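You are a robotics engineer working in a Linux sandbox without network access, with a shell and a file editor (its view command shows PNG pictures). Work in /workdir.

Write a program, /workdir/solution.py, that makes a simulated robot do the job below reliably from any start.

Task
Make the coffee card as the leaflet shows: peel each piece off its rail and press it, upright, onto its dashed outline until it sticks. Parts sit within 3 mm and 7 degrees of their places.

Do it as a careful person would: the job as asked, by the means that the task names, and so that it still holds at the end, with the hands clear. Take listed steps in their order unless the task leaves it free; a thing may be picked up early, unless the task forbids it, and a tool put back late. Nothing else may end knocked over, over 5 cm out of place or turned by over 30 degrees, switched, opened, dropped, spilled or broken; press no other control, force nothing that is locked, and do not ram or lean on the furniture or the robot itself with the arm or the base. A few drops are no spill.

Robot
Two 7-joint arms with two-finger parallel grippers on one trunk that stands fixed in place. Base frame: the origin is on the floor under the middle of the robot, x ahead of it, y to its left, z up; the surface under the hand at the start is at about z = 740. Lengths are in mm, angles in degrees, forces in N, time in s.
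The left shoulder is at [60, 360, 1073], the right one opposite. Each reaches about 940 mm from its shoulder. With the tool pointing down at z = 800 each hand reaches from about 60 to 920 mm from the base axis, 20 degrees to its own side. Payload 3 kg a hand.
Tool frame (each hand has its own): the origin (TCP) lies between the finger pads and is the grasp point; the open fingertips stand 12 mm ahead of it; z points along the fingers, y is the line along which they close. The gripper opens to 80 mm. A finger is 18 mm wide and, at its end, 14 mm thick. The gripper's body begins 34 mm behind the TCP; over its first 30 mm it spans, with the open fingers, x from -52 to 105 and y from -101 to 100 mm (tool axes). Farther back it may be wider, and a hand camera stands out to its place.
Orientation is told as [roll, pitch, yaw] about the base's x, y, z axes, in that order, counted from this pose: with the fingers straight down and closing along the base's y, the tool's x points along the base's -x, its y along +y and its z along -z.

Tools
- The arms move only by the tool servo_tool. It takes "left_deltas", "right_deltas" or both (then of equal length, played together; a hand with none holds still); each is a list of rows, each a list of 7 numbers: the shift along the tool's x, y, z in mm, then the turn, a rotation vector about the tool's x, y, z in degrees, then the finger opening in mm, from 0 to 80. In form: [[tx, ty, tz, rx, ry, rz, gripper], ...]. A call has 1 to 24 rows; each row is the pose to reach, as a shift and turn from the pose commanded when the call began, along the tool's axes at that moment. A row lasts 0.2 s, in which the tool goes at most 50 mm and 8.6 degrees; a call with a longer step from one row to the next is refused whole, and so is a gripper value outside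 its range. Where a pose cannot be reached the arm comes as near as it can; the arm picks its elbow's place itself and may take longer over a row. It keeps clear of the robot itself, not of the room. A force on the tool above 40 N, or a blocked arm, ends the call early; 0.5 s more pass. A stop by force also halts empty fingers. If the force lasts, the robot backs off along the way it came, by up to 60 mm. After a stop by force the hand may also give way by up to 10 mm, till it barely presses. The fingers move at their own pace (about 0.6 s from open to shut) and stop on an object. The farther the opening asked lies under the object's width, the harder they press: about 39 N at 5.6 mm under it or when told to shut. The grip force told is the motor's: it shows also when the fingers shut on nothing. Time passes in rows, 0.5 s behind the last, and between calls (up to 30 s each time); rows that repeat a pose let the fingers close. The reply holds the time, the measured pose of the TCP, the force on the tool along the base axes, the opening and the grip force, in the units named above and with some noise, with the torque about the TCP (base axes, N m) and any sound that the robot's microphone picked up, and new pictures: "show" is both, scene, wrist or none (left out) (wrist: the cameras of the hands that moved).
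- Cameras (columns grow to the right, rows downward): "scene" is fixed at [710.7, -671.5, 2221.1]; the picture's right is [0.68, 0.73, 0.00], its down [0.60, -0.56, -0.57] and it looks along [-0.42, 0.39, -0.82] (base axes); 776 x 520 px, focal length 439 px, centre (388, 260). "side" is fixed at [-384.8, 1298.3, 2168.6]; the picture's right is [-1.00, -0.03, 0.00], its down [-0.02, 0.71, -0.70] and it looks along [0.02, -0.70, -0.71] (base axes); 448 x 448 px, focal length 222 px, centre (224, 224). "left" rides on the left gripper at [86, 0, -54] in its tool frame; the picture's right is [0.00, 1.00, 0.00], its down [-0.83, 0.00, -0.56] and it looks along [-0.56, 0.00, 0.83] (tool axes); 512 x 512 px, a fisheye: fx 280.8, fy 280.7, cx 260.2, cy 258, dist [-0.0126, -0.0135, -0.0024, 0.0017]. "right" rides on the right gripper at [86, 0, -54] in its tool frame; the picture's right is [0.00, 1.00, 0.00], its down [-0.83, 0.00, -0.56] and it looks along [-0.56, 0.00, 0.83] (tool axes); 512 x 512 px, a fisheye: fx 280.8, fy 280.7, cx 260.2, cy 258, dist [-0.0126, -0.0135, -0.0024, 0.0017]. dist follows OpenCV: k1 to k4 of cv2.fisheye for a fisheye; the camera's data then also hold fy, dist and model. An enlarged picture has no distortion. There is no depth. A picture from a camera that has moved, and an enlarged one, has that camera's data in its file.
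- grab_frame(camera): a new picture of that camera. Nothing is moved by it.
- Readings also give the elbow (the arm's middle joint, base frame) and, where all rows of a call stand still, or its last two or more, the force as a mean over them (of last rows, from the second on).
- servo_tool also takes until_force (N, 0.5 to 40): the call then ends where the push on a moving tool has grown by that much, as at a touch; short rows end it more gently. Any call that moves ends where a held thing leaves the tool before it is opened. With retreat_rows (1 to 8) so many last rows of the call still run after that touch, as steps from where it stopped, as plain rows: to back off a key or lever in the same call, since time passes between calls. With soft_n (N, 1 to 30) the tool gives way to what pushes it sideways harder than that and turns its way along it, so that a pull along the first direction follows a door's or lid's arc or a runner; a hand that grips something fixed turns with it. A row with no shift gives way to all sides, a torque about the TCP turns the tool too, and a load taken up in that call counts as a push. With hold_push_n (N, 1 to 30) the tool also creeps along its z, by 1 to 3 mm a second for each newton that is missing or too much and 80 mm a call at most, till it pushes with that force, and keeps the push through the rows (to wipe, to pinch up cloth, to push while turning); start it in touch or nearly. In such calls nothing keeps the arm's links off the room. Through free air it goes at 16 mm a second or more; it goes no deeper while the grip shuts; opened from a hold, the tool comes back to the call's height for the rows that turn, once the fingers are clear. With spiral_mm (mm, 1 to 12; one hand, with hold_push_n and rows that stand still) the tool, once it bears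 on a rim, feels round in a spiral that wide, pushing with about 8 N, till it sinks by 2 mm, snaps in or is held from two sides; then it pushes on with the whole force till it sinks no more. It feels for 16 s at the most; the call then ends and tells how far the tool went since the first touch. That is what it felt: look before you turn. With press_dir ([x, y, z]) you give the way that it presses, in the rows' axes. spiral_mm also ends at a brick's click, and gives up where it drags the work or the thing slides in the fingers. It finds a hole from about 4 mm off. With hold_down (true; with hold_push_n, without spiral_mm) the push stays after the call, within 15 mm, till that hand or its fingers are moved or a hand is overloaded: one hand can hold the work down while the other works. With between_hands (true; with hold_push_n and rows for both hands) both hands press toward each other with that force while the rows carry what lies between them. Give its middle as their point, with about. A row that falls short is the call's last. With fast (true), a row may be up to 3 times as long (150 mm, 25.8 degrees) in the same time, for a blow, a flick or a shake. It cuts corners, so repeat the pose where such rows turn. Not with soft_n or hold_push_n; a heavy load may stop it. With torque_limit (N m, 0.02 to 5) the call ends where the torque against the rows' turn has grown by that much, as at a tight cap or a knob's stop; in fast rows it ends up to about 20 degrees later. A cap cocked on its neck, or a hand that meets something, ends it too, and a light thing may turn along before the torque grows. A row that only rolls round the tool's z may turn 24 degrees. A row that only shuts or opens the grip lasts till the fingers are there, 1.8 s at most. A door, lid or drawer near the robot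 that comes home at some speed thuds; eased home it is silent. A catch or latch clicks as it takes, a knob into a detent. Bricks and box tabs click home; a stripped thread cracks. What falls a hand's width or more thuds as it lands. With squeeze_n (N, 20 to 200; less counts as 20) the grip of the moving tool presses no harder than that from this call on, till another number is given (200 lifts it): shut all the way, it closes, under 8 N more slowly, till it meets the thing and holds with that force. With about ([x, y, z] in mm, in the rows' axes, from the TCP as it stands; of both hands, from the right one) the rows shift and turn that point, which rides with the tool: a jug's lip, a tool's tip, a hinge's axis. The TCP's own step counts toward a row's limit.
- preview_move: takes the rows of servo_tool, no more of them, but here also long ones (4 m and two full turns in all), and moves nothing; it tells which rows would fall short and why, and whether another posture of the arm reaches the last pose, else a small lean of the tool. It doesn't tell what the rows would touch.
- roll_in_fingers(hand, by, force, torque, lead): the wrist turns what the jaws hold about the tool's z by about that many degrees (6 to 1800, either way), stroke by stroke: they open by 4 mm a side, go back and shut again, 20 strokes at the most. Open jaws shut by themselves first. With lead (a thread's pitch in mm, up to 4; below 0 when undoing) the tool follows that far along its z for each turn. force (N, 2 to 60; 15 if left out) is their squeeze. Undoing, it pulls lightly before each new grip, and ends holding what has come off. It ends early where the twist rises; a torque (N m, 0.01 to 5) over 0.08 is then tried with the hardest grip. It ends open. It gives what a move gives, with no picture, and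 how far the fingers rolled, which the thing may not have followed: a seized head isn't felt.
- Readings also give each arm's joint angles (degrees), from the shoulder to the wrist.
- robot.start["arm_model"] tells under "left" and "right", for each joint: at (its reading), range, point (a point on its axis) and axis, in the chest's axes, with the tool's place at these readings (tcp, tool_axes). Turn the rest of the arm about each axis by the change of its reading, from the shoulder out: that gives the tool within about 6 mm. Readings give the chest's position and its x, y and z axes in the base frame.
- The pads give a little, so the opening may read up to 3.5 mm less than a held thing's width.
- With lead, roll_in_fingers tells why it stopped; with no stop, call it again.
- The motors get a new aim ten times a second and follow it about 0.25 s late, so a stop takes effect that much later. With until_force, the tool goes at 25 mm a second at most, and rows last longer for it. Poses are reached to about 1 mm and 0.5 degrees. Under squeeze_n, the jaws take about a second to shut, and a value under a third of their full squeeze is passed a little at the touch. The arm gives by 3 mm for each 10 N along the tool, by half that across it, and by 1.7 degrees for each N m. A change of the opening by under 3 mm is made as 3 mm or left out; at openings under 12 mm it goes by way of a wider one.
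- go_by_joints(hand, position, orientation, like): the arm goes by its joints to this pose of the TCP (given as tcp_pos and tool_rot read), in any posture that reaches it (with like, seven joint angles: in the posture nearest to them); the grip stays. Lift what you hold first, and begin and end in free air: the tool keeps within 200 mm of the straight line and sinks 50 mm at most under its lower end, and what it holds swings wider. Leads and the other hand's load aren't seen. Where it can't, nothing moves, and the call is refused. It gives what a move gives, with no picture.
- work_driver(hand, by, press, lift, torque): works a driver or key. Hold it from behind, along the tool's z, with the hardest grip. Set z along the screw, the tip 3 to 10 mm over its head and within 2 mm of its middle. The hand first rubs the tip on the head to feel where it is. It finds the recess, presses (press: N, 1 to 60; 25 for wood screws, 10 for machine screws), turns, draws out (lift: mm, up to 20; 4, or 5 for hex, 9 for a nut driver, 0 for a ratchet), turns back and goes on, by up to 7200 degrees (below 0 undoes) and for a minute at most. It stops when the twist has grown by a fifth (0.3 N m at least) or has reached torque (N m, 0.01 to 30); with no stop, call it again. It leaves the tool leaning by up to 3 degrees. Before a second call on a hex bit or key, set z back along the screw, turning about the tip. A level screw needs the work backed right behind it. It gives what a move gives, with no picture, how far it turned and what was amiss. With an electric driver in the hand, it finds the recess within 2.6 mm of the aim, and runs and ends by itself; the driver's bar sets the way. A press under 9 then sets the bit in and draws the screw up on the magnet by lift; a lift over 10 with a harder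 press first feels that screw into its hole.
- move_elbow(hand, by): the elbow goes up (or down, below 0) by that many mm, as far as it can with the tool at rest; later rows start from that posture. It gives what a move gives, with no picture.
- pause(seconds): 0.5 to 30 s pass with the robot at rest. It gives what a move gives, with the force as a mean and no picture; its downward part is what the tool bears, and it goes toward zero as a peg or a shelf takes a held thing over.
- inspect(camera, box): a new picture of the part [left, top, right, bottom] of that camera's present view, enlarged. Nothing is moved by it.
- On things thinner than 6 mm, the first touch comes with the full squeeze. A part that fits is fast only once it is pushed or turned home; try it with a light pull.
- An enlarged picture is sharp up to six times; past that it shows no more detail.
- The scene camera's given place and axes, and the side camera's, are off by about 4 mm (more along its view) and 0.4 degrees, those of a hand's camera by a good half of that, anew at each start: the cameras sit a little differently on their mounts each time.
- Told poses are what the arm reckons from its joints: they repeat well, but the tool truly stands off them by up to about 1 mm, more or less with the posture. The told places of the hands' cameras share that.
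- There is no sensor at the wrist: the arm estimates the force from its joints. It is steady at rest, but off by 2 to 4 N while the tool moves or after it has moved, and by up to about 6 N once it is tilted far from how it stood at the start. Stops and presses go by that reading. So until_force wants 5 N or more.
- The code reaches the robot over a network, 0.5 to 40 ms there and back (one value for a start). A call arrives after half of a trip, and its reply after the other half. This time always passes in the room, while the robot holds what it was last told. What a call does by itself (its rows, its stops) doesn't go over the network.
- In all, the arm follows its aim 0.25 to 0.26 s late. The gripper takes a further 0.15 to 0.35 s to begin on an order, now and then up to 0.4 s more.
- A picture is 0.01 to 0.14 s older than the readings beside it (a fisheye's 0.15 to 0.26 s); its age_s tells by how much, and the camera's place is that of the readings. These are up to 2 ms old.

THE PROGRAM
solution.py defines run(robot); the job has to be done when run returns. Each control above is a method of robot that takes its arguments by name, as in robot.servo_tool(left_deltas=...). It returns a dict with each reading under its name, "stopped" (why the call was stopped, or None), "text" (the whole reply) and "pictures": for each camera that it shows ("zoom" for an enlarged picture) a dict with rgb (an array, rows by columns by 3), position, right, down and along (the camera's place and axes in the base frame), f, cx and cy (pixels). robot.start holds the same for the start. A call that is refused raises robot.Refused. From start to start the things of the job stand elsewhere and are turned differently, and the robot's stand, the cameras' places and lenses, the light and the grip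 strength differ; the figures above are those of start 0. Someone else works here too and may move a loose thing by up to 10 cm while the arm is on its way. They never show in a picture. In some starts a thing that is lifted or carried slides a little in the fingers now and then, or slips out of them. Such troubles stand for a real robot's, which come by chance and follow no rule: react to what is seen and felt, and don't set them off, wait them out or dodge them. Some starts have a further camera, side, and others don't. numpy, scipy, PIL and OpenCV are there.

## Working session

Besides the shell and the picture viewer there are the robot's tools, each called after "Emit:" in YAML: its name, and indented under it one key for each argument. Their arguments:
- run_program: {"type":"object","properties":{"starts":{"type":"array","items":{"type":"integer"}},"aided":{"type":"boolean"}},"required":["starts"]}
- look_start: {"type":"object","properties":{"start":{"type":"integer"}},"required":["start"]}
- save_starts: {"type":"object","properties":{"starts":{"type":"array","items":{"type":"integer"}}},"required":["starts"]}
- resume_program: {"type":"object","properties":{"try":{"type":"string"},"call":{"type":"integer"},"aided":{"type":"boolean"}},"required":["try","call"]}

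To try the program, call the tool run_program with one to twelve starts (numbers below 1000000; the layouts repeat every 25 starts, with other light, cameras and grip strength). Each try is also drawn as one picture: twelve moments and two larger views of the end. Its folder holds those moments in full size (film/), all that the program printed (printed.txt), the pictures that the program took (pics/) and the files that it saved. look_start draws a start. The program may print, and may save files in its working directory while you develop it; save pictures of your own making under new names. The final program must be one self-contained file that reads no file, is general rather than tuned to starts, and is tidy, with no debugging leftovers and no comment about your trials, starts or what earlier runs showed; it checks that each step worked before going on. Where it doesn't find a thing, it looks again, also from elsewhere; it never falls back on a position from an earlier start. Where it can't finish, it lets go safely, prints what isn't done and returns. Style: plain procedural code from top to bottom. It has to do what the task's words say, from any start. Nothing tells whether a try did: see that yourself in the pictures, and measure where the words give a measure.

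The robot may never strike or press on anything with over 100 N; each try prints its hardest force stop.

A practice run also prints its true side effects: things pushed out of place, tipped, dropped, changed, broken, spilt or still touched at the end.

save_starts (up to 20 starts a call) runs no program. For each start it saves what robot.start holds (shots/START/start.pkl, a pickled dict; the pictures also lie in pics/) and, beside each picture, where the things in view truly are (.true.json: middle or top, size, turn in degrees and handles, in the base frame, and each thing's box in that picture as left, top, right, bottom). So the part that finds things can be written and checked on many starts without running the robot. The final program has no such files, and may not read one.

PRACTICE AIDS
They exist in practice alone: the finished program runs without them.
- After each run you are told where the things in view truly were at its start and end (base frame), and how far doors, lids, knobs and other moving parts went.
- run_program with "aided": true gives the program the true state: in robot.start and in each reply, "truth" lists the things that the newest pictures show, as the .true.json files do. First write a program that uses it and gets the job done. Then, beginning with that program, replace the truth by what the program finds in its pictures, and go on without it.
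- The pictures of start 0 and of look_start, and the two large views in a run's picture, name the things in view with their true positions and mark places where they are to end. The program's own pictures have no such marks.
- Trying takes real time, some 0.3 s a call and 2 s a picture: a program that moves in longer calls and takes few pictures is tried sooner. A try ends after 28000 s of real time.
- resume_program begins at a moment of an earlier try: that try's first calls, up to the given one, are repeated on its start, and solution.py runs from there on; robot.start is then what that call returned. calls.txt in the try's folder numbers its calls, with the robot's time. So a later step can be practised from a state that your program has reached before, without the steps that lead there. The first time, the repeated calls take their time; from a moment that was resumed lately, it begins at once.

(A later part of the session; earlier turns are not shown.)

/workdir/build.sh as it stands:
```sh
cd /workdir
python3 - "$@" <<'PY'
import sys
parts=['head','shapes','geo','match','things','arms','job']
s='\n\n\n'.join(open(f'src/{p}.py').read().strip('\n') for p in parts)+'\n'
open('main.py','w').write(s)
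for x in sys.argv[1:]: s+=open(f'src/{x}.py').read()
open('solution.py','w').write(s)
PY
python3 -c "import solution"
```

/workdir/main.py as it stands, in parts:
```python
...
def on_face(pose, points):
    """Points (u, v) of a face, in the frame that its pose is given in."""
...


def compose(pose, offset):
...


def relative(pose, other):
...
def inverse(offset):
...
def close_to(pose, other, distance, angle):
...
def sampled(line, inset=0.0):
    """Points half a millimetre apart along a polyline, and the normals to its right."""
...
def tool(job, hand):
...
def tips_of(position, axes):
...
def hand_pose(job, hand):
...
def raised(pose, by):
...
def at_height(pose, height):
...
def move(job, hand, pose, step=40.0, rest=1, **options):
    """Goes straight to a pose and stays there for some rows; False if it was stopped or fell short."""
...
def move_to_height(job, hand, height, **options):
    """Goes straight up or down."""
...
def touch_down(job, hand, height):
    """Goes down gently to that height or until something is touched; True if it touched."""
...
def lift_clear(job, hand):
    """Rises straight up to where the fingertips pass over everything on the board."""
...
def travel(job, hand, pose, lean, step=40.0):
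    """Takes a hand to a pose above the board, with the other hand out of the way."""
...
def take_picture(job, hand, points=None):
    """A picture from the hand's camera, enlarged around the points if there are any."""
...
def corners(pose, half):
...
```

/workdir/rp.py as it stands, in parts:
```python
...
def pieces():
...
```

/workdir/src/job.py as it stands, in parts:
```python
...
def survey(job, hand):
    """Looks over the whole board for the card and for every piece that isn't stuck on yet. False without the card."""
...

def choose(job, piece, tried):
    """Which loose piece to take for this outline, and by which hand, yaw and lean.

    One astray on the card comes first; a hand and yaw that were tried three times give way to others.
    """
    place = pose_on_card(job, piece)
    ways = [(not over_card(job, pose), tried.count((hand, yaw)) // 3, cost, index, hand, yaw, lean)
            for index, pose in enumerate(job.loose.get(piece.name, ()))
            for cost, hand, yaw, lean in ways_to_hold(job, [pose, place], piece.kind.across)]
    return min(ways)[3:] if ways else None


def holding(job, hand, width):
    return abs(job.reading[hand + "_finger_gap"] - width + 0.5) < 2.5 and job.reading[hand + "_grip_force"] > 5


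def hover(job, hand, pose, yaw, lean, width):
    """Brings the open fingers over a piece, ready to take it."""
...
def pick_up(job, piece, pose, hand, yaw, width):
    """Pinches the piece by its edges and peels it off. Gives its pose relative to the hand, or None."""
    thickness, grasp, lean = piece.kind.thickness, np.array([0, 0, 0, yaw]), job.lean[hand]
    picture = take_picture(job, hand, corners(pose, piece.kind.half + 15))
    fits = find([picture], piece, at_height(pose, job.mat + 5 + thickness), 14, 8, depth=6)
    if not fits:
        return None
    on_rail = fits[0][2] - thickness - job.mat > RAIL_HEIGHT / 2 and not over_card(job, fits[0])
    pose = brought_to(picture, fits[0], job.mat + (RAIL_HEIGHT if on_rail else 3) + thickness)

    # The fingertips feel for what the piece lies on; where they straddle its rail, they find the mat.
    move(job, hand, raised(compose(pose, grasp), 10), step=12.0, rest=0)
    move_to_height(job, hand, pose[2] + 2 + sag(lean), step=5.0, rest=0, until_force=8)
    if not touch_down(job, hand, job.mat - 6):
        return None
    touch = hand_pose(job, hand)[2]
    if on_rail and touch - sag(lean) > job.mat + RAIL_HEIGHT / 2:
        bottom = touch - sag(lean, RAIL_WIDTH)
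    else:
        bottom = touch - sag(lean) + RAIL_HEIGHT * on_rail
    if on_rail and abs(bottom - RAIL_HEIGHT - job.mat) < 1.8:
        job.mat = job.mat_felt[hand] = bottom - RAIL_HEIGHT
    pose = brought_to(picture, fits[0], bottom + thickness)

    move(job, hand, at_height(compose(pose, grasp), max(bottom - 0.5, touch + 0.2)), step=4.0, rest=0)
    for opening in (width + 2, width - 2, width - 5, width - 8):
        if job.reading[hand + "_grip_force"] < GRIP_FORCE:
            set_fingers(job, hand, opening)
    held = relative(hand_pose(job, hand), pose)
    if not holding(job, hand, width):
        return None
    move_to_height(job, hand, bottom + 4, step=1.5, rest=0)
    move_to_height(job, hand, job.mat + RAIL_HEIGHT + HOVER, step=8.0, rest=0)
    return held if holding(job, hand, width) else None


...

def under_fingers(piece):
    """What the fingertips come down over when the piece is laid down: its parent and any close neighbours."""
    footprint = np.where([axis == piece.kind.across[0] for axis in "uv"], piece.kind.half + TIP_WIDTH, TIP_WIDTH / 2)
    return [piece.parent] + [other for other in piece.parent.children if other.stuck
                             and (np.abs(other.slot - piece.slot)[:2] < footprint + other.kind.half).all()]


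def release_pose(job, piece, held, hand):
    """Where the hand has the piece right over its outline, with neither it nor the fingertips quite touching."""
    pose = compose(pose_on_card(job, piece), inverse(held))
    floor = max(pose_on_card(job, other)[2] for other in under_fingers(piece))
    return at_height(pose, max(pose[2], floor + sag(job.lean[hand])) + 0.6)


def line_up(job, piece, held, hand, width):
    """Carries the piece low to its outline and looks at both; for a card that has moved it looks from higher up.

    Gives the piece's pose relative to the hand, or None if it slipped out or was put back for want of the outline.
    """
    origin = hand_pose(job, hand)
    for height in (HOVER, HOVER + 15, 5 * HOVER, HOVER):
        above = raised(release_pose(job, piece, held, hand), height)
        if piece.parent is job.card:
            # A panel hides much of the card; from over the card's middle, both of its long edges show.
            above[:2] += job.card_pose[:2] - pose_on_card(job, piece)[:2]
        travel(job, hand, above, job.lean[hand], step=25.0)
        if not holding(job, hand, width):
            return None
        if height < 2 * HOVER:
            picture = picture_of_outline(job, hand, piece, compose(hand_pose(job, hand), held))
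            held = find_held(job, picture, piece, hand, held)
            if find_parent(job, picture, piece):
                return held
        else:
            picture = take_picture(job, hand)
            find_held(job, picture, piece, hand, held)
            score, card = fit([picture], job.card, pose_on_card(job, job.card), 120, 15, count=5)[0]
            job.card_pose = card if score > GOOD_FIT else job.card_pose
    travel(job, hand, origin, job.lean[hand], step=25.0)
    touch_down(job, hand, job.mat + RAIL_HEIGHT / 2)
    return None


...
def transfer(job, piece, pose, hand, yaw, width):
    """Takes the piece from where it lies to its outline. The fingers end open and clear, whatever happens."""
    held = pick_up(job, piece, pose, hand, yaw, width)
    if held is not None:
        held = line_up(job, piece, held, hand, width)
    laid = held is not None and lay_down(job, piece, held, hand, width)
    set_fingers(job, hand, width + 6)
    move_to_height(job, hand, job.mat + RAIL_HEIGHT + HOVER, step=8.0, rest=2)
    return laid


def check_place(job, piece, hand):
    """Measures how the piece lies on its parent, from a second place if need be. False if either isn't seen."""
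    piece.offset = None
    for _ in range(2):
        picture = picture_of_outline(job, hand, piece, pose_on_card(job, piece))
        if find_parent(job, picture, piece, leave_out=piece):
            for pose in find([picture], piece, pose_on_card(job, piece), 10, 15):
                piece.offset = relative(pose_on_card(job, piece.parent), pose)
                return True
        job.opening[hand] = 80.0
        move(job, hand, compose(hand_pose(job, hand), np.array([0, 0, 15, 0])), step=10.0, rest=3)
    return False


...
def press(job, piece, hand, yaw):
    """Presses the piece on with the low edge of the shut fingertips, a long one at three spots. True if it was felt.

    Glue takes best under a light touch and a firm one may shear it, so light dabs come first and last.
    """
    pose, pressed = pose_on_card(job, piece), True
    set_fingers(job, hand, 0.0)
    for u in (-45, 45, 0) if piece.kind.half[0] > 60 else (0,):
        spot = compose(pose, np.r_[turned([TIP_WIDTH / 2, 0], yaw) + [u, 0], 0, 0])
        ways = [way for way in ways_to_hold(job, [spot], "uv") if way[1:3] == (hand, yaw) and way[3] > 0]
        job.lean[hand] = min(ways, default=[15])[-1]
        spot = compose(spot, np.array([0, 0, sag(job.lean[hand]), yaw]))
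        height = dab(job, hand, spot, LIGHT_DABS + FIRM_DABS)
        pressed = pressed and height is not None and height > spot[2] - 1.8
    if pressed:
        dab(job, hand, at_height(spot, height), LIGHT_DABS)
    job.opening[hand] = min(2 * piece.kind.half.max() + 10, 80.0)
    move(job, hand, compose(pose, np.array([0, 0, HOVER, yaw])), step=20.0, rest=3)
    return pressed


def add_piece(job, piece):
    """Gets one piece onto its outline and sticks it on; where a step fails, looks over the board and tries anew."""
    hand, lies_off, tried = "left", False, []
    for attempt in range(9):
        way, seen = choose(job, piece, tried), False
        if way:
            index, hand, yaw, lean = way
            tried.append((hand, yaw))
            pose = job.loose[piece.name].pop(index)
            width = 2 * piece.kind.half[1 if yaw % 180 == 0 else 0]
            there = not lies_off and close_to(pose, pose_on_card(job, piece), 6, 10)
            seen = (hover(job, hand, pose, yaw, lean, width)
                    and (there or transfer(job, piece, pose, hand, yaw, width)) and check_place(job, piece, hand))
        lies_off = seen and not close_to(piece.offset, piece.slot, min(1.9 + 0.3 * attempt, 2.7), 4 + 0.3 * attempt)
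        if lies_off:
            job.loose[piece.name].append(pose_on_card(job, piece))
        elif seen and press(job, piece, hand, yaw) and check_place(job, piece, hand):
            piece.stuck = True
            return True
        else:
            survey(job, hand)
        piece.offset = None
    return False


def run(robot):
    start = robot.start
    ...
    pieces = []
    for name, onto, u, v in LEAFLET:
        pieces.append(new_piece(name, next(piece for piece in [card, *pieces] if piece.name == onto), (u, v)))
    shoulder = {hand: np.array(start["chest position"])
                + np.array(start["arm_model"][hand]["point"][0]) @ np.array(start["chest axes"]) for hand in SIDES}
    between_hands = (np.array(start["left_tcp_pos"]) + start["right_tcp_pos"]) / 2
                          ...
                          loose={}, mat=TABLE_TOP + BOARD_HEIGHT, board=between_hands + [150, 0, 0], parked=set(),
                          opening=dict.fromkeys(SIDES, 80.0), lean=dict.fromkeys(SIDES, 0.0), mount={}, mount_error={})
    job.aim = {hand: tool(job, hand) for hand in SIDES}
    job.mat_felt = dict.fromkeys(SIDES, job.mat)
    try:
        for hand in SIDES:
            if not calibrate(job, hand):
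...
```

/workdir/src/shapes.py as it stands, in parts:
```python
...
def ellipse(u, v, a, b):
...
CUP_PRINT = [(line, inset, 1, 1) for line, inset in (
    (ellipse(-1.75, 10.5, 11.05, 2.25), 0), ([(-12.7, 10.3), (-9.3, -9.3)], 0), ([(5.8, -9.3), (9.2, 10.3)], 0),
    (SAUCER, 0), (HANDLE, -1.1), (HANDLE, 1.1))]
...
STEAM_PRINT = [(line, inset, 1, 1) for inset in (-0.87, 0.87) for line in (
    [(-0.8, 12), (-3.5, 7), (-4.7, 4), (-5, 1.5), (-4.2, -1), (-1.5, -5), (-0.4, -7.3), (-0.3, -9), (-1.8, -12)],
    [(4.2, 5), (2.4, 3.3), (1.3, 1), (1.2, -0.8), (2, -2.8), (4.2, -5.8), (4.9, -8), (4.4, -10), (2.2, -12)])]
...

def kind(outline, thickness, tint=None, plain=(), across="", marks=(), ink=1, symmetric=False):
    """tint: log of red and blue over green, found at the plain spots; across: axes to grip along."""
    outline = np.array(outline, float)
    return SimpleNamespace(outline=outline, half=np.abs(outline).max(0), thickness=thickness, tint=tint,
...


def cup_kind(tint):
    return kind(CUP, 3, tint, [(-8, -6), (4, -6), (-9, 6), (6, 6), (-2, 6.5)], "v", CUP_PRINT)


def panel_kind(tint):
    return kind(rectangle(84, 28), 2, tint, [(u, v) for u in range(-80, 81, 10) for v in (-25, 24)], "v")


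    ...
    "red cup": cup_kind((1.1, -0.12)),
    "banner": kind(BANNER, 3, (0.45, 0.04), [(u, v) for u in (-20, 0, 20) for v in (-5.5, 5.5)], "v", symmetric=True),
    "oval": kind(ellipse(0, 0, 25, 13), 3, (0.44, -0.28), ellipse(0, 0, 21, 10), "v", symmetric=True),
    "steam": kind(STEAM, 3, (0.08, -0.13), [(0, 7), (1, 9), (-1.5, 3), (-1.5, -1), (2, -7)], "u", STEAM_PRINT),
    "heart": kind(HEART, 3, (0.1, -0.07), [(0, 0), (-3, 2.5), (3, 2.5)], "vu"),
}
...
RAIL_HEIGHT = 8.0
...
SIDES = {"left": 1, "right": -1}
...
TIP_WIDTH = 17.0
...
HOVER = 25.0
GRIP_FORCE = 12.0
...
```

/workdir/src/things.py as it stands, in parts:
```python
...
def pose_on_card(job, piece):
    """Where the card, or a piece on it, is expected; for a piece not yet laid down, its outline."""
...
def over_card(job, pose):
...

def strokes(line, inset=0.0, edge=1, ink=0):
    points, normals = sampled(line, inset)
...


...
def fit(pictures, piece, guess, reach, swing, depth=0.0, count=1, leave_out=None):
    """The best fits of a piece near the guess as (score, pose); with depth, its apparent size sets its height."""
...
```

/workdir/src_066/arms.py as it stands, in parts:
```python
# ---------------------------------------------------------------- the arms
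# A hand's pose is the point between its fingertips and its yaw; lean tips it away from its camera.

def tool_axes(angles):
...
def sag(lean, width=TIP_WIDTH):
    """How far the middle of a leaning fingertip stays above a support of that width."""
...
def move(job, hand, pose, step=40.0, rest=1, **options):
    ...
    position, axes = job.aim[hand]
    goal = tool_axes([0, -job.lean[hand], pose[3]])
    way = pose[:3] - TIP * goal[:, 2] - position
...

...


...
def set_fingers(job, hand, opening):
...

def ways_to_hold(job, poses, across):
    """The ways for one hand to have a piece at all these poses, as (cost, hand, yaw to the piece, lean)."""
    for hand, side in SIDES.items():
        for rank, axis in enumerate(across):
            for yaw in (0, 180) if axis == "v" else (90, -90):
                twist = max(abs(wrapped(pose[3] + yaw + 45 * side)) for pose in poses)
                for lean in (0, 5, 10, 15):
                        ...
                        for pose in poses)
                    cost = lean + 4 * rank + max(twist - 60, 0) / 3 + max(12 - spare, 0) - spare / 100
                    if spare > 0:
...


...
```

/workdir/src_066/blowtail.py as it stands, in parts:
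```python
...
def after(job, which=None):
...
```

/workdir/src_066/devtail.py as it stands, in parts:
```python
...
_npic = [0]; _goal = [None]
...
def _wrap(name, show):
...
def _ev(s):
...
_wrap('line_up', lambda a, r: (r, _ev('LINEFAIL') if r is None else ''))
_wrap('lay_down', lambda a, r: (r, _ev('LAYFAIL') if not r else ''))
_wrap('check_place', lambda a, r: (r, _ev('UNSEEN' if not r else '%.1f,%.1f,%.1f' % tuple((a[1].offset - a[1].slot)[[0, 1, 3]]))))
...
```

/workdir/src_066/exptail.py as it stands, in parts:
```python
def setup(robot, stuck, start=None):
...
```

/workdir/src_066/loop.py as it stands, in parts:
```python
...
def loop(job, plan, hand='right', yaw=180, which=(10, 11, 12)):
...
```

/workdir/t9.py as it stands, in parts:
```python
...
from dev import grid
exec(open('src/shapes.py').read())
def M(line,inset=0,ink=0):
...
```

```bash
cd /workdir && cat > src/exp2.py <<'E'


def where(job, hand='left', which=(0, 1)):
    job.opening[hand] = 80
    travel(job, hand, at_height(job.card_pose, job.mat + 60), 0.0)
    p = take_picture(job, hand, corners(job.card_pose, job.card.kind.half + 25)); out = []
    for i in which:
        piece = job.pieces[i]
        sc, q = fit([p], piece, pose_on_card(job, piece), 45, 10, depth=3, count=3)[0]
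        piece.seen = q
        out.append('%s %.2f %s' % (piece.name[:5], sc, np.round(relative(job.card_pose, q) - piece.slot, 1).tolist()))
    sc, q = fit([p], job.card, pose_on_card(job, job.card), 8, 3)[0]
    print('  ', ' | '.join(out), '| card %.2f' % sc, np.round(relative(job.card_pose, q), 1).tolist(), 'pic', _npic[0])


def drag(job, piece, pose, goal, hand='left', push=5, opening=50.0, yaw=90):
    job.opening[hand] = opening
    g = compose(pose, np.array([0, 0, 0, yaw]))
    travel(job, hand, at_height(g, job.mat + 30), 0.0)
    move(job, hand, raised(g, 4), step=5., rest=2)
    touch_down(job, hand, job.mat + 1)
    z = hand_pose(job, hand)[2]
    move(job, hand, at_height(compose(goal, np.array([0, 0, 0, yaw])), tips_of(*job.aim[hand])[2]), step=2.0, rest=3, hold_push_n=push)
    r = job.reading
    print('drag from z %.1f' % z, 'to', np.round(hand_pose(job, hand) - compose(goal, np.array([0, 0, 0, yaw])), 1).tolist(), 'F', r[hand + '_ft_force'], r['stopped'])
    job.aim[hand] = tool(job, hand)
    move_to_height(job, hand, job.mat + 12, step=2.0); lift_clear(job, hand)


def run(robot):
    job = setup(robot, 1)
    tan = job.pieces[1]
    where(job)
    for _ in range(3):
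        drag(job, tan, tan.seen, pose_on_card(job, tan))
        where(job)
E
sh build.sh devtail exptail blowtail exp2
```

```text
(no output)
```

Emit:
resume_program:
  try: "068_start36"
  call: 142

```text
start 36: the program ran to its end; ended at 289 s after 45 calls; force stops 0; side effects: none; picture: runs/069_start36/film.png
truly, at the start (base frame, mm): tan ribbed panel middle [680.0, 235.0, 760.0], turned -90.0 degrees; white lower panel middle [585.0, 235.0, 760.0], turned -90.0 degrees; red cup cutout middle [595.0, -215.0, 761.0], turned -90.0 degrees; steam cutout middle [680.0, -216.0, 761.0], turned -90.0 degrees; small heart cutout middle [760.0, -215.0, 761.0], turned -90.0 degrees; teal cup cutout middle [595.0, -270.0, 761.0], turned -90.0 degrees; steam cutout middle [680.0, -271.0, 761.0], turned -90.0 degrees; small heart cutout middle [760.0, -270.0, 761.0], turned -90.0 degrees; yellow cup cutout middle [595.0, -160.0, 761.0], turned -90.0 degrees; steam cutout middle [680.0, -161.0, 761.0], turned -90.0 degrees; small heart cutout middle [760.0, -160.0, 761.0], turned -90.0 degrees; oval coffee label middle [770.0, 280.0, 761.0], turned -90.0 degrees; pink greeting banner middle [770.0, 190.0, 761.0], turned -90.0 degrees; large brown card middle [680.0, 10.0, 751.0], turned -90.0 degrees; green project board middle [680.0, 10.0, 749.0], turned -90.0 degrees; coffee card leaflet middle [953.0, 36.0, 873.0], turned -88.0 degrees
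truly, at the end (base frame, mm): tan ribbed panel middle [710.0, 9.0, 754.0], turned -90.0 degrees; white lower panel middle [664.0, 11.0, 753.0], turned -90.0 degrees; red cup cutout middle [595.0, -215.0, 761.0], turned -90.0 degrees; steam cutout middle [680.0, -215.0, 761.0], turned -90.0 degrees; small heart cutout middle [760.0, -215.0, 761.0], turned -90.0 degrees; teal cup cutout middle [595.0, -270.0, 761.0], turned -90.0 degrees; steam cutout middle [680.0, -270.0, 761.0], turned -90.0 degrees; small heart cutout middle [760.0, -270.0, 761.0], turned -90.0 degrees; yellow cup cutout middle [595.0, -160.0, 761.0], turned -90.0 degrees; steam cutout middle [680.0, -160.0, 761.0], turned -90.0 degrees; small heart cutout middle [760.0, -160.0, 761.0], turned -90.0 degrees; oval coffee label middle [769.0, 280.0, 761.0], turned -90.0 degrees; pink greeting banner middle [769.0, 190.0, 761.0], turned -90.0 degrees; large brown card middle [680.0, 11.0, 751.0], turned -90.0 degrees; green project board middle [679.0, 10.0, 749.0], turned -90.0 degrees; coffee card leaflet middle [953.0, 36.0, 873.0], turned -88.0 degrees
   white 0.45 [-2.0, 29.8, 2.2, -0.1] | tan p 0.72 [-1.5, -31.3, 2.4, -0.0] | card 0.50 [-1.5, 0.1, 0.0, -0.0] pic 9
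drag from z 755.7 to [0.1, -0.5, 0.7, 0.1] F [-0.5, -1.9, 4.4] None
   white 0.50 [-1.9, 12.4, 0.2, -0.3] | tan p 0.71 [-0.5, -5.8, 1.2, -0.5] | card 0.47 [-1.1, 1.2, 0.0, -0.1] pic 10
drag from z 755.3 to [-0.1, -0.3, 0.9, -0.3] F [-1.3, -0.8, 5.6] None
   white 0.56 [-1.2, 15.6, 0.2, 0.1] | tan p 0.71 [0.1, -0.8, 1.6, 0.0] | card 0.46 [-1.0, 1.6, 0.0, -0.0] pic 11
drag from z 755.2 to [0.9, -0.4, 1.2, 0.3] F [-0.5, -2.3, 1.8] None
   white 0.57 [-1.8, 15.7, 0.7, 0.0] | tan p 0.72 [0.3, 0.7, 0.9, -0.2] | card 0.45 [-1.4, 1.5, 0.0, -0.1] pic 12
```

```bash
cd /workdir && python3 grips.py 068 && python3 - <<'E'
def sub(f,a,b):
    s=open(f).read(); assert s.count(a)==1,(f,a); open(f,'w').write(s.replace(a,b))
# shapes
sub('src/shapes.py','''def kind(outline, thickness, tint=None, plain=(), across="", marks=(), ink=1, symmetric=False):
    """tint: log of red and blue over green, found at the plain spots; across: axes to grip along."""
''','''def kind(outline, thickness, tint=None, plain=(), across=(0, 100), marks=(), ink=1, symmetric=False):
    """tint: log of red and blue over green, found at the plain spots; across: the cost of a grip along v and along u."""
''')
sub('src/shapes.py','(-2, 6.5)], "v", CUP_PRINT)','(-2, 6.5)], marks=CUP_PRINT)')
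sub('src/shapes.py','for v in (-25, 24)], "v")','for v in (-25, 24)], (0,))')
sub('src/shapes.py','(-5.5, 5.5)], "v", symmetric','(-5.5, 5.5)], symmetric')
sub('src/shapes.py','ellipse(0, 0, 21, 10), "v", symmetric','ellipse(0, 0, 21, 10), symmetric')
sub('src/shapes.py','(2, -7)], "u", STEAM_PRINT','(2, -7)], (100, 0), STEAM_PRINT')
sub('src/shapes.py','(3, 2.5)], "vu")','(3, 2.5)], (0, 4))')
# arms
sub('src/arms.py','''# A hand's pose is the point between its fingertips and its yaw; lean tips it away from its camera.
''','''# A hand's pose is the point between its fingertips and its yaw. Lean tips the hand away from its camera;
# roll lifts one fingertip above the other.
''')
sub('src/arms.py','tool_axes([0, -job.lean[hand], pose[3]])','tool_axes([job.roll[hand], -job.lean[hand], pose[3]])')
sub('src/arms.py','''def ways_to_hold(job, poses, across):
    """The ways for one hand to have a piece at all these poses, as (cost, hand, yaw to the piece, lean)."""
    for hand, side in SIDES.items():
        for rank, axis in enumerate(across):
            for yaw in (0, 180) if axis == "v" else (90, -90):
''','''def ways_to_hold(job, poses, across=(0, 0)):
    """The ways for one hand to have a piece at all these poses, as (cost, hand, yaw to the piece, lean)."""
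    for hand, side in SIDES.items():
        for grip_cost, yaws in zip(across, ((0, 180), (90, -90))):
            for yaw in yaws:
''')
sub('src/arms.py','cost = lean + 4 * rank + max','cost = grip_cost + lean + max')
# things
sub('src/things.py','''def strokes(line''','''def width_of(piece, yaw):
    return 2 * piece.kind.half[1 if yaw % 180 == 0 else 0]


def floor_under(job, pose, points):
    """The height of the topmost of mat, card and stuck pieces under any of these points of a face."""
    tops = [job.mat]
    for piece in [job.card] + [piece for piece in job.pieces if piece.stuck]:
        top = pose_on_card(job, piece)
        if (np.abs(on_face(relative(top, pose), points)[:, :2]) < piece.kind.half).all(1).any():
            tops.append(top[2])
    return max(tops)


def finger_floors(job, grasp, width):
    """The heights of what lies under the two fingertips when they are open for a piece of that width."""
    steps = np.linspace(-TIP_WIDTH / 2, TIP_WIDTH / 2, 7)
    tip = np.array([(x, y + (width + TIP_WIDTH) / 2) for x in steps for y in steps])
    return np.array([floor_under(job, grasp, tip * [1, side]) for side in (1, -1)])


def hemmed_in(job, piece, pose, yaw):
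    """Whether a stuck neighbour keeps a fingertip from getting down beside a piece that lies on the card."""
    return over_card(job, pose) and (finger_floors(job, pose + [0, 0, 0, yaw], width_of(piece, yaw)).max()
                                     > floor_under(job, pose, sampled(piece.kind.outline, 2.0)[0]) + 1.5)


def strokes(line''')
# job
s=open('src/job.py').read()
a=s.index('def choose('); b=s.index('def holding(')
s=s[:a]+'''def choose(job, piece, failed):
    """Which loose piece to take for this outline, and by which hand, yaw and lean.

    One astray on the card comes first, then a grip with room for the fingers; grips that keep failing give way.
    """
    place, ways = pose_on_card(job, piece), []
    for index, pose in enumerate(job.loose.get(piece.name, ())):
        for cost, hand, yaw, lean in ways_to_hold(job, [pose, place], piece.kind.across):
            misses = sum((yaw - other) % 180 == 0 for _, other in failed) // 2, failed.count((hand, yaw)) // 3
            ways.append((not over_card(job, pose), hemmed_in(job, piece, pose, yaw), misses, cost,
                         index, hand, yaw, lean))
    return min(ways)[4:] if ways else None


'''+s[b:]
a=s.index('def under_fingers('); b=s.index('def line_up(')
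s=s[:a]+'''def release_pose(job, piece, held, hand):
    """Where the hand has the piece right over its outline, with neither it nor the fingertips quite touching."""
    pose = compose(pose_on_card(job, piece), inverse(held))
    floor = finger_floors(job, pose, job.reading[hand + "_finger_gap"] + 1).max()
    return at_height(pose, max(pose[2], floor + sag(job.lean[hand])) + 0.6)


'''+s[b:]
open('src/job.py','w').write(s)
sub('src/job.py','''    # The fingertips feel for what the piece lies on; where they straddle its rail, they find the mat.
''','''    # A piece that lies half on another one slopes, and so must the line between the fingertips.
    floors = finger_floors(job, compose(pose, grasp), width)
    job.roll[hand] = np.degrees((floors[0] - floors[1]) / (width + 20))

    # The fingertips feel for what the piece lies on; where they straddle its rail, they find the mat.
''')
sub('src/job.py','''    move(job, hand, at_height(compose(pose, grasp), max(bottom - 0.5, touch + 0.2)), step=4.0, rest=0)
    for opening in (width + 2, width - 2, width - 5, width - 8):
        if job.reading[hand + "_grip_force"] < GRIP_FORCE:
            set_fingers(job, hand, opening)
''','''    height = max(bottom - 0.5, touch + 0.2) if on_rail else touch + 0.8
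    move(job, hand, at_height(compose(pose, grasp), height), step=4.0, rest=0)
    set_fingers(job, hand, width + 2)
    set_fingers(job, hand, width - 2)
    while 1.5 < job.reading[hand + "_grip_force"] < GRIP_FORCE and job.opening[hand] > width - 7:
        set_fingers(job, hand, job.opening[hand] - 3)
''')
sub('src/job.py','''    held = pick_up(job, piece, pose, hand, yaw, width)
    if held''','''    held = pick_up(job, piece, pose, hand, yaw, width)
    job.roll[hand] = 0.0
    if held''')
sub('src/job.py','''def check_place(''','''def slide(job, piece, pose, hand, yaw, width):
    """Slides a panel that lies hemmed in on the card to its outline, with both fingertips on its face."""
    set_fingers(job, hand, width - 36)
    move(job, hand, pose + [0, 0, 5, yaw], step=8.0, rest=0)
    touched = touch_down(job, hand, pose[2] - 3)
    if touched:
        height = hand_pose(job, hand)[2] - 1
        move_to_height(job, hand, height)
        move(job, hand, at_height(pose_on_card(job, piece) + [0, 0, 0, yaw], height), step=0.8, rest=2)
        move_to_height(job, hand, height + 6, step=2.0, rest=0)
    job.opening[hand] = width + 6
    move_to_height(job, hand, job.mat + RAIL_HEIGHT + HOVER, step=8.0, rest=2)
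    return touched


def check_place(''')
sub('src/job.py','ways_to_hold(job, [spot], "uv")','ways_to_hold(job, [spot])')
s=open('src/job.py').read()
a=s.index('def add_piece('); b=s.index('def run(')
s=s[:a]+'''def add_piece(job, piece):
    """Gets one piece onto its outline and sticks it on; where a step fails, looks over the board and tries anew."""
    hand, yaw, lies_off, failed = "left", 0, False, []
    for attempt in range(10):
        way, seen = choose(job, piece, failed), False
        if way:
            index, hand, yaw, lean = way
            pose, width = job.loose[piece.name].pop(index), width_of(piece, yaw)
            there = not lies_off and close_to(pose, pose_on_card(job, piece), 8, 10)
            bring = slide if lies_off and piece.parent is job.card and hemmed_in(job, piece, pose, yaw) else transfer
            seen = (hover(job, hand, pose, yaw, lean, width)
                    and (there or bring(job, piece, pose, hand, yaw, width)) and check_place(job, piece, hand))
        lies_off = seen and not close_to(piece.offset, piece.slot, min(1.9 + 0.2 * attempt, 2.7), 4 + 0.25 * attempt)
        if lies_off:
            job.loose[piece.name].append(pose_on_card(job, piece))
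        elif seen and press(job, piece, hand, yaw) and check_place(job, piece, hand):
            piece.stuck = True
            return True
        else:
            failed.append((hand, yaw))
            survey(job, hand)
        piece.offset = None
    return False


'''+s[b:]
open('src/job.py','w').write(s)
sub('src/job.py','''lean=dict.fromkeys(SIDES, 0.0), mount={}, mount_error={})''','''lean=dict.fromkeys(SIDES, 0.0),
                          roll=dict.fromkeys(SIDES, 0.0), mount={}, mount_error={})''')
for f in ('src/blowtail.py','src/exptail.py','src/loop.py'):
    s=open(f).read().replace(", 'v')",", (0,))").replace(", 'uv')",")").replace("lean=dict.fromkeys(SIDES, 0.0),","lean=dict.fromkeys(SIDES, 0.0), roll=dict.fromkeys(SIDES, 0.0),"); open(f,'w').write(s)
sub('src/devtail.py',"_wrap('lay_down'","_wrap('slide', lambda a, r: (r, _ev('SLIDE')))\n_wrap('lay_down'")
E
cat > src/exp3.py <<'E'


def run(robot):
    job = setup(robot, 1)
    print(add_piece(job, job.pieces[1]), ' '.join(_sum))
    after(job)
E
sh build.sh devtail exptail blowtail exp3; grep -n "18[3-9]\." runs/068_start34/calls.txt | head -5
```

```text
068_start27 55.1/18 55.1/18 26.8/18 26.8/18 26.9/17 15.1/20 24.9/18 13.6/22 13.5/23 13.6/17 11.0/20 11.0/19 11.0/20
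068_start31 55.1/19 55.1/20 26.8/19 26.8/20 26.8/19 15.0/20 24.9/19 13.7/18 13.7/18 13.7/18 11.0/20 10.8/20 11.0/20 11.0/20
068_start33 55.0/18 55.0/18 26.8/18 26.8/18 26.8/18 15.2/18 24.9/17 13.4/36 13.4/36 13.4/35 11.0/18 11.0/17 11.0/17
068_start35 55.0/16 55.0/16 26.8/17 26.8/20 26.8/17 15.0/21 24.9/20 13.2/41 13.2/41 13.0/40 11.0/17 11.0/19 11.0/21
138:138 183.2 s servo_tool
139:139 186.7 s servo_tool
140:140 186.7 s grab_frame
141:141 186.9 s inspect
142:142 186.9 s inspect
```

Emit:
resume_program:
  try: "068_start36"
  call: 142

```text
start 36: the program ran to its end; ended at 578 s after 187 calls; force stops 0; side effects: none; picture: runs/070_start36/film.png
truly, at the start (base frame, mm): tan ribbed panel middle [680.0, 235.0, 760.0], turned -90.0 degrees; white lower panel middle [585.0, 235.0, 760.0], turned -90.0 degrees; red cup cutout middle [595.0, -215.0, 761.0], turned -90.0 degrees; steam cutout middle [680.0, -216.0, 761.0], turned -90.0 degrees; small heart cutout middle [760.0, -215.0, 761.0], turned -90.0 degrees; teal cup cutout middle [595.0, -270.0, 761.0], turned -90.0 degrees; steam cutout middle [680.0, -271.0, 761.0], turned -90.0 degrees; small heart cutout middle [760.0, -270.0, 761.0], turned -90.0 degrees; yellow cup cutout middle [595.0, -160.0, 761.0], turned -90.0 degrees; steam cutout middle [680.0, -161.0, 761.0], turned -90.0 degrees; small heart cutout middle [760.0, -160.0, 761.0], turned -90.0 degrees; oval coffee label middle [770.0, 280.0, 761.0], turned -90.0 degrees; pink greeting banner middle [770.0, 190.0, 761.0], turned -90.0 degrees; large brown card middle [680.0, 10.0, 751.0], turned -90.0 degrees; green project board middle [680.0, 10.0, 749.0], turned -90.0 degrees; coffee card leaflet middle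 [953.0, 36.0, 873.0], turned -88.0 degrees
truly, at the end (base frame, mm): tan ribbed panel middle [716.0, -26.0, 753.0], turned -89.0 degrees; white lower panel middle [659.0, -22.0, 753.0], turned -89.0 degrees; red cup cutout middle [596.0, -253.0, 761.0], turned -90.0 degrees; steam cutout middle [681.0, -253.0, 761.0], turned -90.0 degrees; small heart cutout middle [761.0, -252.0, 761.0], turned -90.0 degrees; teal cup cutout middle [597.0, -308.0, 761.0], turned -90.0 degrees; steam cutout middle [681.0, -308.0, 761.0], turned -90.0 degrees; small heart cutout middle [762.0, -307.0, 761.0], turned -90.0 degrees; yellow cup cutout middle [596.0, -198.0, 761.0], turned -90.0 degrees; steam cutout middle [681.0, -198.0, 761.0], turned -90.0 degrees; small heart cutout middle [761.0, -197.0, 761.0], turned -90.0 degrees; oval coffee label middle [769.0, 243.0, 761.0], turned -90.0 degrees; pink greeting banner middle [770.0, 153.0, 761.0], turned -90.0 degrees; large brown card middle [681.0, -27.0, 751.0], turned -90.0 degrees; green project board middle [680.0, -27.0, 749.0], turned -90.0 degrees; coffee card leaflet middle [953.0, 36.0, 873.0], turned -88.0 degrees
False S 
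tan panel l/0/0 PICKFAIL S 
tan panel l/0/0 UNSEEN S 
tan panel l/0/0 UNSEEN S 
tan panel r/180/0 PICKFAIL S 
tan panel r/180/0 -1.2,-4.9,0.5 
tan panel r/180/0 PICKFAIL S 
tan panel r/180/0 -0.8,-2.7,0.4 
tan panel r/180/0 SLIDE -0.8,-2.9,0.4 
tan panel r/180/0 SLIDE -0.7,-2.9,0.3 
tan panel r/180/0 SLIDE -0.7,-2.9,0.3
board [ -0. -37.] slips 0:8.9
```

```bash
cd /workdir && awk '/^tan panel/{c++} c>=1' runs/070_start36/log.txt | grep -v -E "fit (oval|red|teal|yellow|steam|heart|banner)" | head -120 | cut -c1-190
```

```text
tan panel l/0/0
 226.8          l 15 [674.3, 9.0, 784.2, -89.7] err [-0.4, -1.0, 0.2, 0.2] F [0.5, 0.4, 1.6] gap 62.0 0.0  
 226.8   pick_up ...
 226.8     fit tan panel pic 9 [0.68] [676.94, 10.92, 755.4, -89.87] dz -2.6 guess [674.73, 9.96, 758.0, -89.86] t 1.8
 229.5          l 2 [677.5, 11.0, 766.1, -89.7] err [0.5, -0.5, 0.1, 0.2] F [-1.3, -1.1, 0.5] gap 62.0 0.0  
 230.4          l 2 [676.9, 10.3, 758.5, -89.7] err [-0.2, -1.1, 0.5, 0.2] F [0.7, -1.4, 1.3] gap 62.0 0.0  
 232.7          l 11 [677.0, 10.4, 752.9, -89.7] err [-0.0, -0.7, 7.9, 0.2] F [-0.2, -1.9, 1.6] gap 62.0 0.1 stopped in row 9 (left hand): TOUCH 
 233.4          l 1 [677.0, 10.4, 752.9, -89.7] err [-0.0, -0.1, -0.8, 0.2] F [-0.2, -2.0, 1.8] gap 62.0 0.1  
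 234.5          l 2 [676.9, 10.6, 753.8, -89.7] err [-0.1, 0.1, 0.1, 0.2] F [-0.7, -1.3, 1.5] gap 58.0 0.2  
 236.2          l 2 [676.1, 10.2, 754.6, -89.8] err [-0.9, -0.3, 0.9, 0.1] F [-4.2, 0.9, 4.9] gap 52.0 2.3  
 237.1          l 2 [676.1, 10.2, 754.6, -89.8] err [-0.9, -0.3, 0.9, 0.1] F [-4.1, 1.0, 4.9] gap 52.0 2.7  
 238.2          l 2 [677.7, 10.0, 754.4, -89.7] err [0.7, -0.5, 0.7, 0.2] F [-1.4, 0.5, 3.5] gap 48.0 0.0  
 238.2   pick_up => None mat 751.0 PICKFAIL
 239.5          l 2 [677.5, 10.1, 754.4, -89.7] err [0.6, -0.4, 0.7, 0.2] F [0.9, 0.5, 2.2] gap 62.4 0.0  
 241.2          l 6 [677.3, 10.4, 784.1, -89.8] err [0.3, -0.1, 0.1, 0.1] F [1.8, -2.6, 0.7] gap 62.4 0.0  
 241.2   survey ...
 244.7          l 15 [656.7, 9.8, 1061.0, -0.0] err [-0.1, 1.2, 0.0, -0.0] F [1.2, -1.3, -0.2] gap 62.4 0.0  
 244.7     fit card pic 16 [0.48, 0.33] [678.43, 9.3, 752.94, -89.77] dz 0.94 guess [677.86, 7.84, 752.0, -90.0] t 0.9
 244.7     fit card pic 16 [0.48, 0.33] [678.44, 9.3, 752.95, -89.76] dz 0.95 guess [677.86, 7.84, 752.0, -90.0] t 6.5
 244.7     fit tan panel pic 16 [0.73, 0.49, 0.49, 0.41, 0.41, 0.4, 0.39] [686.48, 9.17, 757.5, -89.65] dz -3.5 guess [677.86, 7.84, 761.0, -90.0] t 3.0
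 244.7   survey => True S [677.86, 7.84, 751.0, -90.0] {'teal cup': 1, 'tan panel': 1, 'oval': 1, 'heart': 3, 'steam': 3, 'yellow cup': 1, 'banner': 1, 'red cup': 1}
 244.7   choose ...
 244.7   choose => 
tan panel l/0/0
 272.2          l 15 [685.4, 8.5, 783.9, -89.6] err [0.0, -0.6, -0.1, 0.1] F [0.1, -0.4, 0.9] gap 62.4 0.1  
 272.2   pick_up ...
 272.2     fit tan panel pic 17 [0.67] [687.88, 10.61, 755.81, -89.62] dz -2.19 guess [685.37, 9.16, 758.0, -89.65] t 1.9
 275.0          l 2 [688.2, 10.5, 765.4, -89.6] err [0.4, -0.3, -0.6, 0.0] F [-0.9, -0.8, 0.6] gap 62.4 0.2  
 275.9          l 2 [688.0, 10.5, 757.7, -89.6] err [0.1, -0.2, -0.3, 0.0] F [-0.2, -0.4, 2.0] gap 62.4 0.0  
 278.1          l 11 [688.2, 10.6, 752.8, -89.6] err [0.2, -0.1, 7.8, 0.0] F [-0.1, -0.1, 1.6] gap 62.4 0.1 stopped in row 9 (left hand): TOUCH 
 278.9          l 1 [687.4, 9.6, 753.2, -89.6] err [-0.5, -0.1, -0.4, 0.0] F [0.3, -0.5, 0.5] gap 62.4 0.0  
 280.2          l 2 [687.4, 9.6, 753.2, -89.6] err [-0.5, -0.1, -0.4, 0.0] F [0.1, -0.7, 0.2] gap 58.4 0.1  
 281.3          l 2 [687.8, 8.9, 753.3, -89.6] err [-0.1, -0.8, -0.3, 0.0] F [1.5, 0.0, -0.4] gap 55.2 20.3  
 282.4          l 3 [687.6, 9.1, 756.4, -89.6] err [-0.2, -0.6, -0.4, 0.0] F [1.2, -0.4, -0.8] gap 55.2 20.6  
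 283.7          l 4 [687.5, 9.2, 784.3, -89.6] err [-0.2, -0.3, 0.3, 0.0] F [0.8, 1.0, 0.3] gap 55.2 20.3  
 283.7   pick_up => [-0.77, 0.15, 1.5, -0.01] mat 751.0 
 283.7   line_up ...
 285.0          l 4 [678.9, 8.2, 779.4, -89.6] err [0.3, -0.3, -0.2, 0.1] F [0.2, -0.6, 0.2] gap 55.2 20.8  
 285.0     fit tan panel pic 18 [0.54] [678.31, 6.81, 780.9, -89.61] dz 0.0 guess [679.05, 8.96, 780.9, -89.61] t 0.5
 285.0     fit tan panel pic 18 [0.54, 0.48, 0.43] [678.31, 6.81, 780.9, -89.61] dz 0.0 guess [679.05, 8.96, 780.9, -89.61] t 0.6
 285.0     held tan panel pic 18 shift [2.15, -0.75, 0.0, -0.0] now [1.38, -0.6, 1.5, -0.01]
 285.0     fit card pic 18 [0.79] [680.01, 10.6, 752.0, -89.75] dz 0.0 guess [678.71, 9.31, 752.0, -89.76] t 0.4
 285.0     fit card pic 18 [0.79, 0.6, 0.53] [680.01, 10.6, 752.0, -89.75] dz 0.0 guess [678.71, 9.31, 752.0, -89.76] t 0.7
 285.0   line_up => [1.38, -0.6, 1.5, -0.01] 
 285.0   lay_down ...
 288.7          l 5 [710.7, 11.8, 768.7, -89.6] err [-0.4, -0.3, 0.1, 0.1] F [0.1, -2.5, -0.5] gap 55.2 20.9  
 290.2          l 5 [711.2, 12.0, 757.9, -89.6] err [0.1, -0.1, -0.2, 0.1] F [1.2, -1.9, 0.6] gap 55.2 20.4  
 290.2     fit tan panel pic 19 [0.53] [710.4, 10.69, 759.4, -89.55] dz 0.0 guess [710.61, 10.61, 759.4, -89.61] t 0.4
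 290.2     fit tan panel pic 19 [0.53, 0.44, 0.41] [710.4, 10.69, 759.4, -89.55] dz 0.0 guess [710.61, 10.61, 759.4, -89.61] t 0.6
 290.2     held tan panel pic 19 shift [-0.08, -0.21, 0.0, 0.07] now [1.3, -0.81, 1.5, 0.05]
 292.4          l 3 [711.3, 12.0, 754.3, -89.6] err [0.2, -0.1, -0.3, 0.1] F [1.6, -0.4, 1.0] gap 55.2 20.5  
 292.4   lay_down => True 
 293.7          l 2 [711.2, 12.0, 754.4, -89.6] err [0.1, -0.1, -0.2, 0.1] F [1.5, -0.3, 1.0] gap 62.0 0.0  
 295.4          l 6 [711.0, 12.3, 784.4, -89.6] err [-0.1, 0.2, 0.4, 0.1] F [0.0, -2.1, 0.5] gap 62.0 0.0  
 295.4   check_place ...
 295.4     fit card pic 20 [0.39] [679.76, 10.69, 752.0, -89.75] dz 0.0 guess [680.01, 10.6, 752.0, -89.75] t 0.4
 295.4     fit card pic 20 [0.45, 0.42, 0.31] [684.27, 10.63, 752.0, -89.74] dz 0.0 guess [680.01, 10.6, 752.0, -89.75] t 0.6
 298.0          l 5 [711.0, 12.4, 799.1, -89.6] err [0.0, 0.1, -0.3, 0.0] F [0.1, -0.5, 0.2] gap 80.0 0.0  
 298.0     fit card pic 21 [0.37] [679.76, 10.6, 752.0, -89.75] dz 0.0 guess [680.01, 10.6, 752.0, -89.75] t 0.4
 298.0     fit card pic 21 [0.4, 0.39, 0.25] [684.53, 10.54, 752.0, -89.65] dz 0.0 guess [680.01, 10.6, 752.0, -89.75] t 0.6
 300.6          l 5 [711.0, 12.1, 813.5, -89.6] err [0.0, -0.3, -0.6, 0.0] F [1.3, -3.3, 0.7] gap 80.0 0.0  
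 300.6   check_place => False UNSEEN
 300.6   survey ...
 304.1          l 15 [657.9, 9.6, 1061.2, 0.0] err [0.0, 1.8, 0.2, 0.0] F [0.1, -2.6, 0.7] gap 80.0 0.1  
 304.1     fit card pic 28 [0.52, 0.34] [686.16, 9.44, 753.13, -89.64] dz 1.13 guess [677.66, 7.7, 752.0, -89.64] t 1.0
 304.1     fit card pic 28 [0.52, 0.34] [686.17, 9.43, 753.05, -89.65] dz 1.05 guess [677.66, 7.7, 752.0, -89.64] t 6.1
 304.1     fit tan panel pic 28 [0.78, 0.57, 0.56, 0.48, 0.48, 0.47, 0.44] [708.69, 12.01, 757.5, -89.62] dz -3.5 guess [677.66, 7.7, 761.0, -89.64] t 3.3
 304.1   survey => True S [677.66, 7.7, 751.0, -89.64] {'teal cup': 1, 'tan panel': 1, 'oval': 1, 'heart': 3, 'steam': 3, 'yellow cup': 1, 'banner': 1, 'red cup': 1}
 304.1   choose ...
 304.1   choose => 
tan panel l/0/0
 331.1          l 15 [707.5, 11.9, 784.2, -89.8] err [0.1, -0.0, 0.2, -0.2] F [0.7, -0.8, 0.1] gap 62.0 0.0  
 331.1   pick_up ...
 331.1     fit tan panel pic 29 [0.81] [710.15, 12.93, 754.86, -89.52] dz -3.14 guess [707.38, 11.97, 758.0, -89.62] t 1.9
 334.0          l 2 [710.1, 13.4, 765.4, -89.3] err [0.0, -0.6, -0.6, 0.2] F [-0.2, -0.3, 1.7] gap 62.0 0.0  
 334.9          l 2 [710.0, 13.4, 757.6, -89.3] err [-0.1, -0.5, -0.4, 0.2] F [-0.2, -0.7, 1.4] gap 62.0 0.1  
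 337.2          l 11 [710.4, 13.4, 752.9, -89.3] err [0.3, -0.4, 7.9, 0.2] F [0.1, -0.1, 3.0] gap 62.0 0.0 stopped in row 9 (left hand): TOUCH 
 337.9          l 1 [709.6, 12.6, 752.8, -89.3] err [-0.5, -0.4, -0.9, 0.2] F [0.3, -0.4, 2.0] gap 62.0 0.1  
 338.8          l 2 [709.6, 12.6, 752.8, -89.3] err [-0.5, -0.4, -0.9, 0.2] F [0.3, -1.0, 2.3] gap 58.0 0.1  
 340.4          l 2 [709.7, 12.6, 752.8, -89.3] err [-0.4, -0.4, -0.9, 0.2] F [0.1, -0.9, 2.2] gap 55.2 20.2  
 341.5          l 3 [709.7, 12.9, 757.0, -89.3] err [-0.3, -0.0, 0.1, 0.2] F [1.2, -0.2, -0.5] gap 55.2 19.9  
 342.8          l 4 [709.4, 12.7, 783.9, -89.3] err [-0.5, -0.2, -0.1, 0.2] F [-0.4, -1.9, -1.7] gap 55.2 19.9  
 342.8   pick_up => [-0.41, 0.45, 2.1, -0.21] mat 751.0 
 342.8   line_up ...
 344.1          l 4 [686.2, 8.7, 779.5, -89.3] err [0.1, -0.3, -0.1, 0.1] F [0.0, -1.7, 1.1] gap 55.2 20.8  
 344.1     fit tan panel pic 30 [0.73] [685.35, 8.9, 781.6, -89.49] dz 0.0 guess [686.63, 9.15, 781.6, -89.52] t 0.4
 344.1     fit tan panel pic 30 [0.73, 0.49, 0.46] [685.35, 8.9, 781.6, -89.49] dz 0.0 guess [686.63, 9.15, 781.6, -89.52] t 0.6
 344.1     held tan panel pic 30 shift [0.23, -1.28, 0.0, 0.03] now [-0.17, -0.83, 2.1, -0.19]
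 344.1     fit card pic 30 [0.6] [686.97, 10.45, 752.0, -89.74] dz 0.0 guess [686.5, 9.43, 752.0, -89.65] t 0.4
 344.1     fit card pic 30 [0.72, 0.6, 0.5] [680.01, 10.41, 752.0, -89.68] dz 0.0 guess [686.5, 9.43, 752.0, -89.65] t 0.7
 344.1   line_up => [-0.17, -0.83, 2.1, -0.19] 
 344.1   lay_down ...
 347.6          l 4 [710.7, 10.5, 769.1, -89.2] err [-0.7, 0.1, 0.5, 0.3] F [-1.5, -1.5, 0.7] gap 55.2 20.6  
 349.1          l 5 [711.5, 10.6, 758.4, -89.3] err [0.1, 0.2, 0.3, 0.2] F [0.8, -1.3, 0.8] gap 55.2 19.7  
 349.1     fit tan panel pic 31 [0.75] [710.77, 11.0, 760.5, -89.58] dz 0.0 guess [710.65, 10.8, 760.5, -89.49] t 0.5
 349.1     fit tan panel pic 31 [0.75, 0.5, 0.46] [710.77, 11.0, 760.5, -89.58] dz 0.0 guess [710.65, 10.8, 760.5, -89.49] t 0.7
 349.1     held tan panel pic 31 shift [-0.2, 0.12, 0.0, -0.09] now [-0.37, -0.71, 2.1, -0.27]
 351.4          l 3 [711.5, 10.6, 754.1, -89.3] err [0.1, 0.2, -0.5, 0.2] F [-0.9, -1.8, 1.1] gap 55.2 20.6  
 351.4   lay_down => True 
 352.5          l 2 [711.5, 10.7, 754.1, -89.3] err [0.1, 0.3, -0.5, 0.2] F [-0.8, -1.7, 1.2] gap 62.0 0.1  
 354.2          l 6 [711.5, 10.5, 784.1, -89.3] err [0.1, 0.0, 0.1, 0.2] F [0.6, -1.0, 1.7] gap 62.0 0.1  
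 354.2   check_place ...
 354.2     fit card pic 32 [0.38] [680.02, 10.46, 752.0, -89.72] dz 0.0 guess [680.01, 10.41, 752.0, -89.68] t 0.4
 354.2     fit card pic 32 [0.45, 0.43, 0.32] [684.88, 10.46, 752.0, -89.59] dz 0.0 guess [680.01, 10.41, 752.0, -89.68] t 0.6
 356.7          l 5 [711.1, 10.3, 799.2, -89.3] err [-0.4, -0.2, 0.1, 0.0] F [0.8, -0.2, 0.8] gap 80.0 0.1  
 356.7     fit card pic 33 [0.36] [682.48, 10.68, 752.0, -89.67] dz 0.0 guess [680.01, 10.41, 752.0, -89.68] t 0.4
 356.7     fit card pic 33 [0.4, 0.4, 0.25] [675.68, 10.71, 752.0, -89.5] dz 0.0 guess [680.01, 10.41, 752.0, -89.68] t 0.6
 359.1          l 5 [711.2, 10.4, 813.6, -89.3] err [0.1, 0.1, -0.6, 0.0] F [1.0, -0.9, -0.5] gap 80.0 0.2  
 359.1   check_place => False UNSEEN
 359.1   survey ...
 362.6          l 15 [657.9, 9.2, 1060.9, -0.1] err [0.3, 1.5, -0.1, -0.1] F [-0.8, -1.7, 0.9] gap 80.0 0.0  
 362.6     fit card pic 40 [0.55, 0.35] [686.1, 9.31, 753.0, -89.73] dz 1.0 guess [677.75, 7.44, 752.0, -90.0] t 1.1
 362.6     fit card pic 40 [0.55, 0.35] [686.1, 9.32, 752.98, -89.73] dz 0.98 guess [677.75, 7.44, 752.0, -90.0] t 7.4
 362.6     fit tan panel pic 40 [0.79, 0.55, 0.55, 0.44, 0.44, 0.44, 0.4] [708.82, 9.92, 757.5, -89.37] dz -3.5 guess [677.75, 7.44, 761.0, -90.0] t 2.7
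 362.6   survey => True S [677.75, 7.44, 751.0, -90.0] {'teal cup': 1, 'tan panel': 1, 'oval': 1, 'heart': 3, 'steam': 3, 'yellow cup': 1, 'banner': 1, 'red cup': 1}
 362.6   choose ...
 362.6   choose => 
tan panel r/180/0
 389.2          l 14 [460.1, 480.7, 998.7, -0.2] err [0.1, 0.7, -2.3, -0.2] F [1.4, 0.2, 2.2] gap 80.0 0.0  
 393.3          r 18 [706.8, 9.8, 783.2, 90.6] err [-0.7, -0.1, -0.8, -0.0] F [-2.2, 0.8, -0.9] gap 62.0 0.0  
```

```bash
cd /workdir && python3 - <<'E'
def sub(f,a,b):
    s=open(f).read(); assert s.count(a)==1,(f,a); open(f,'w').write(s.replace(a,b))
sub('src/job.py','''    # A piece that lies half on another one slopes, and so must the line between the fingertips.
    floors = finger_floors(job, compose(pose, grasp), width)
    job.roll[hand] = np.degrees((floors[0] - floors[1]) / (width + 20))
''','''    # For a piece that lies half on another one the hand rolls, so that the upper fingertip doesn't drag that one.
    floors = finger_floors(job, compose(pose, grasp), width)
    job.roll[hand] = np.degrees(1.5 * (floors[0] - floors[1]) / (width + 14))
''')
sub('src/job.py','''    height = max(bottom - 0.5, touch + 0.2) if on_rail else touch + 0.8
    move(job, hand, at_height(compose(pose, grasp), height), step=4.0, rest=0)
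''','''    move(job, hand, at_height(compose(pose, grasp), max(bottom - 0.5, touch + 0.2)), step=4.0, rest=0)
''')
E
sh build.sh devtail exptail blowtail exp3
```

```text
(no output)
```

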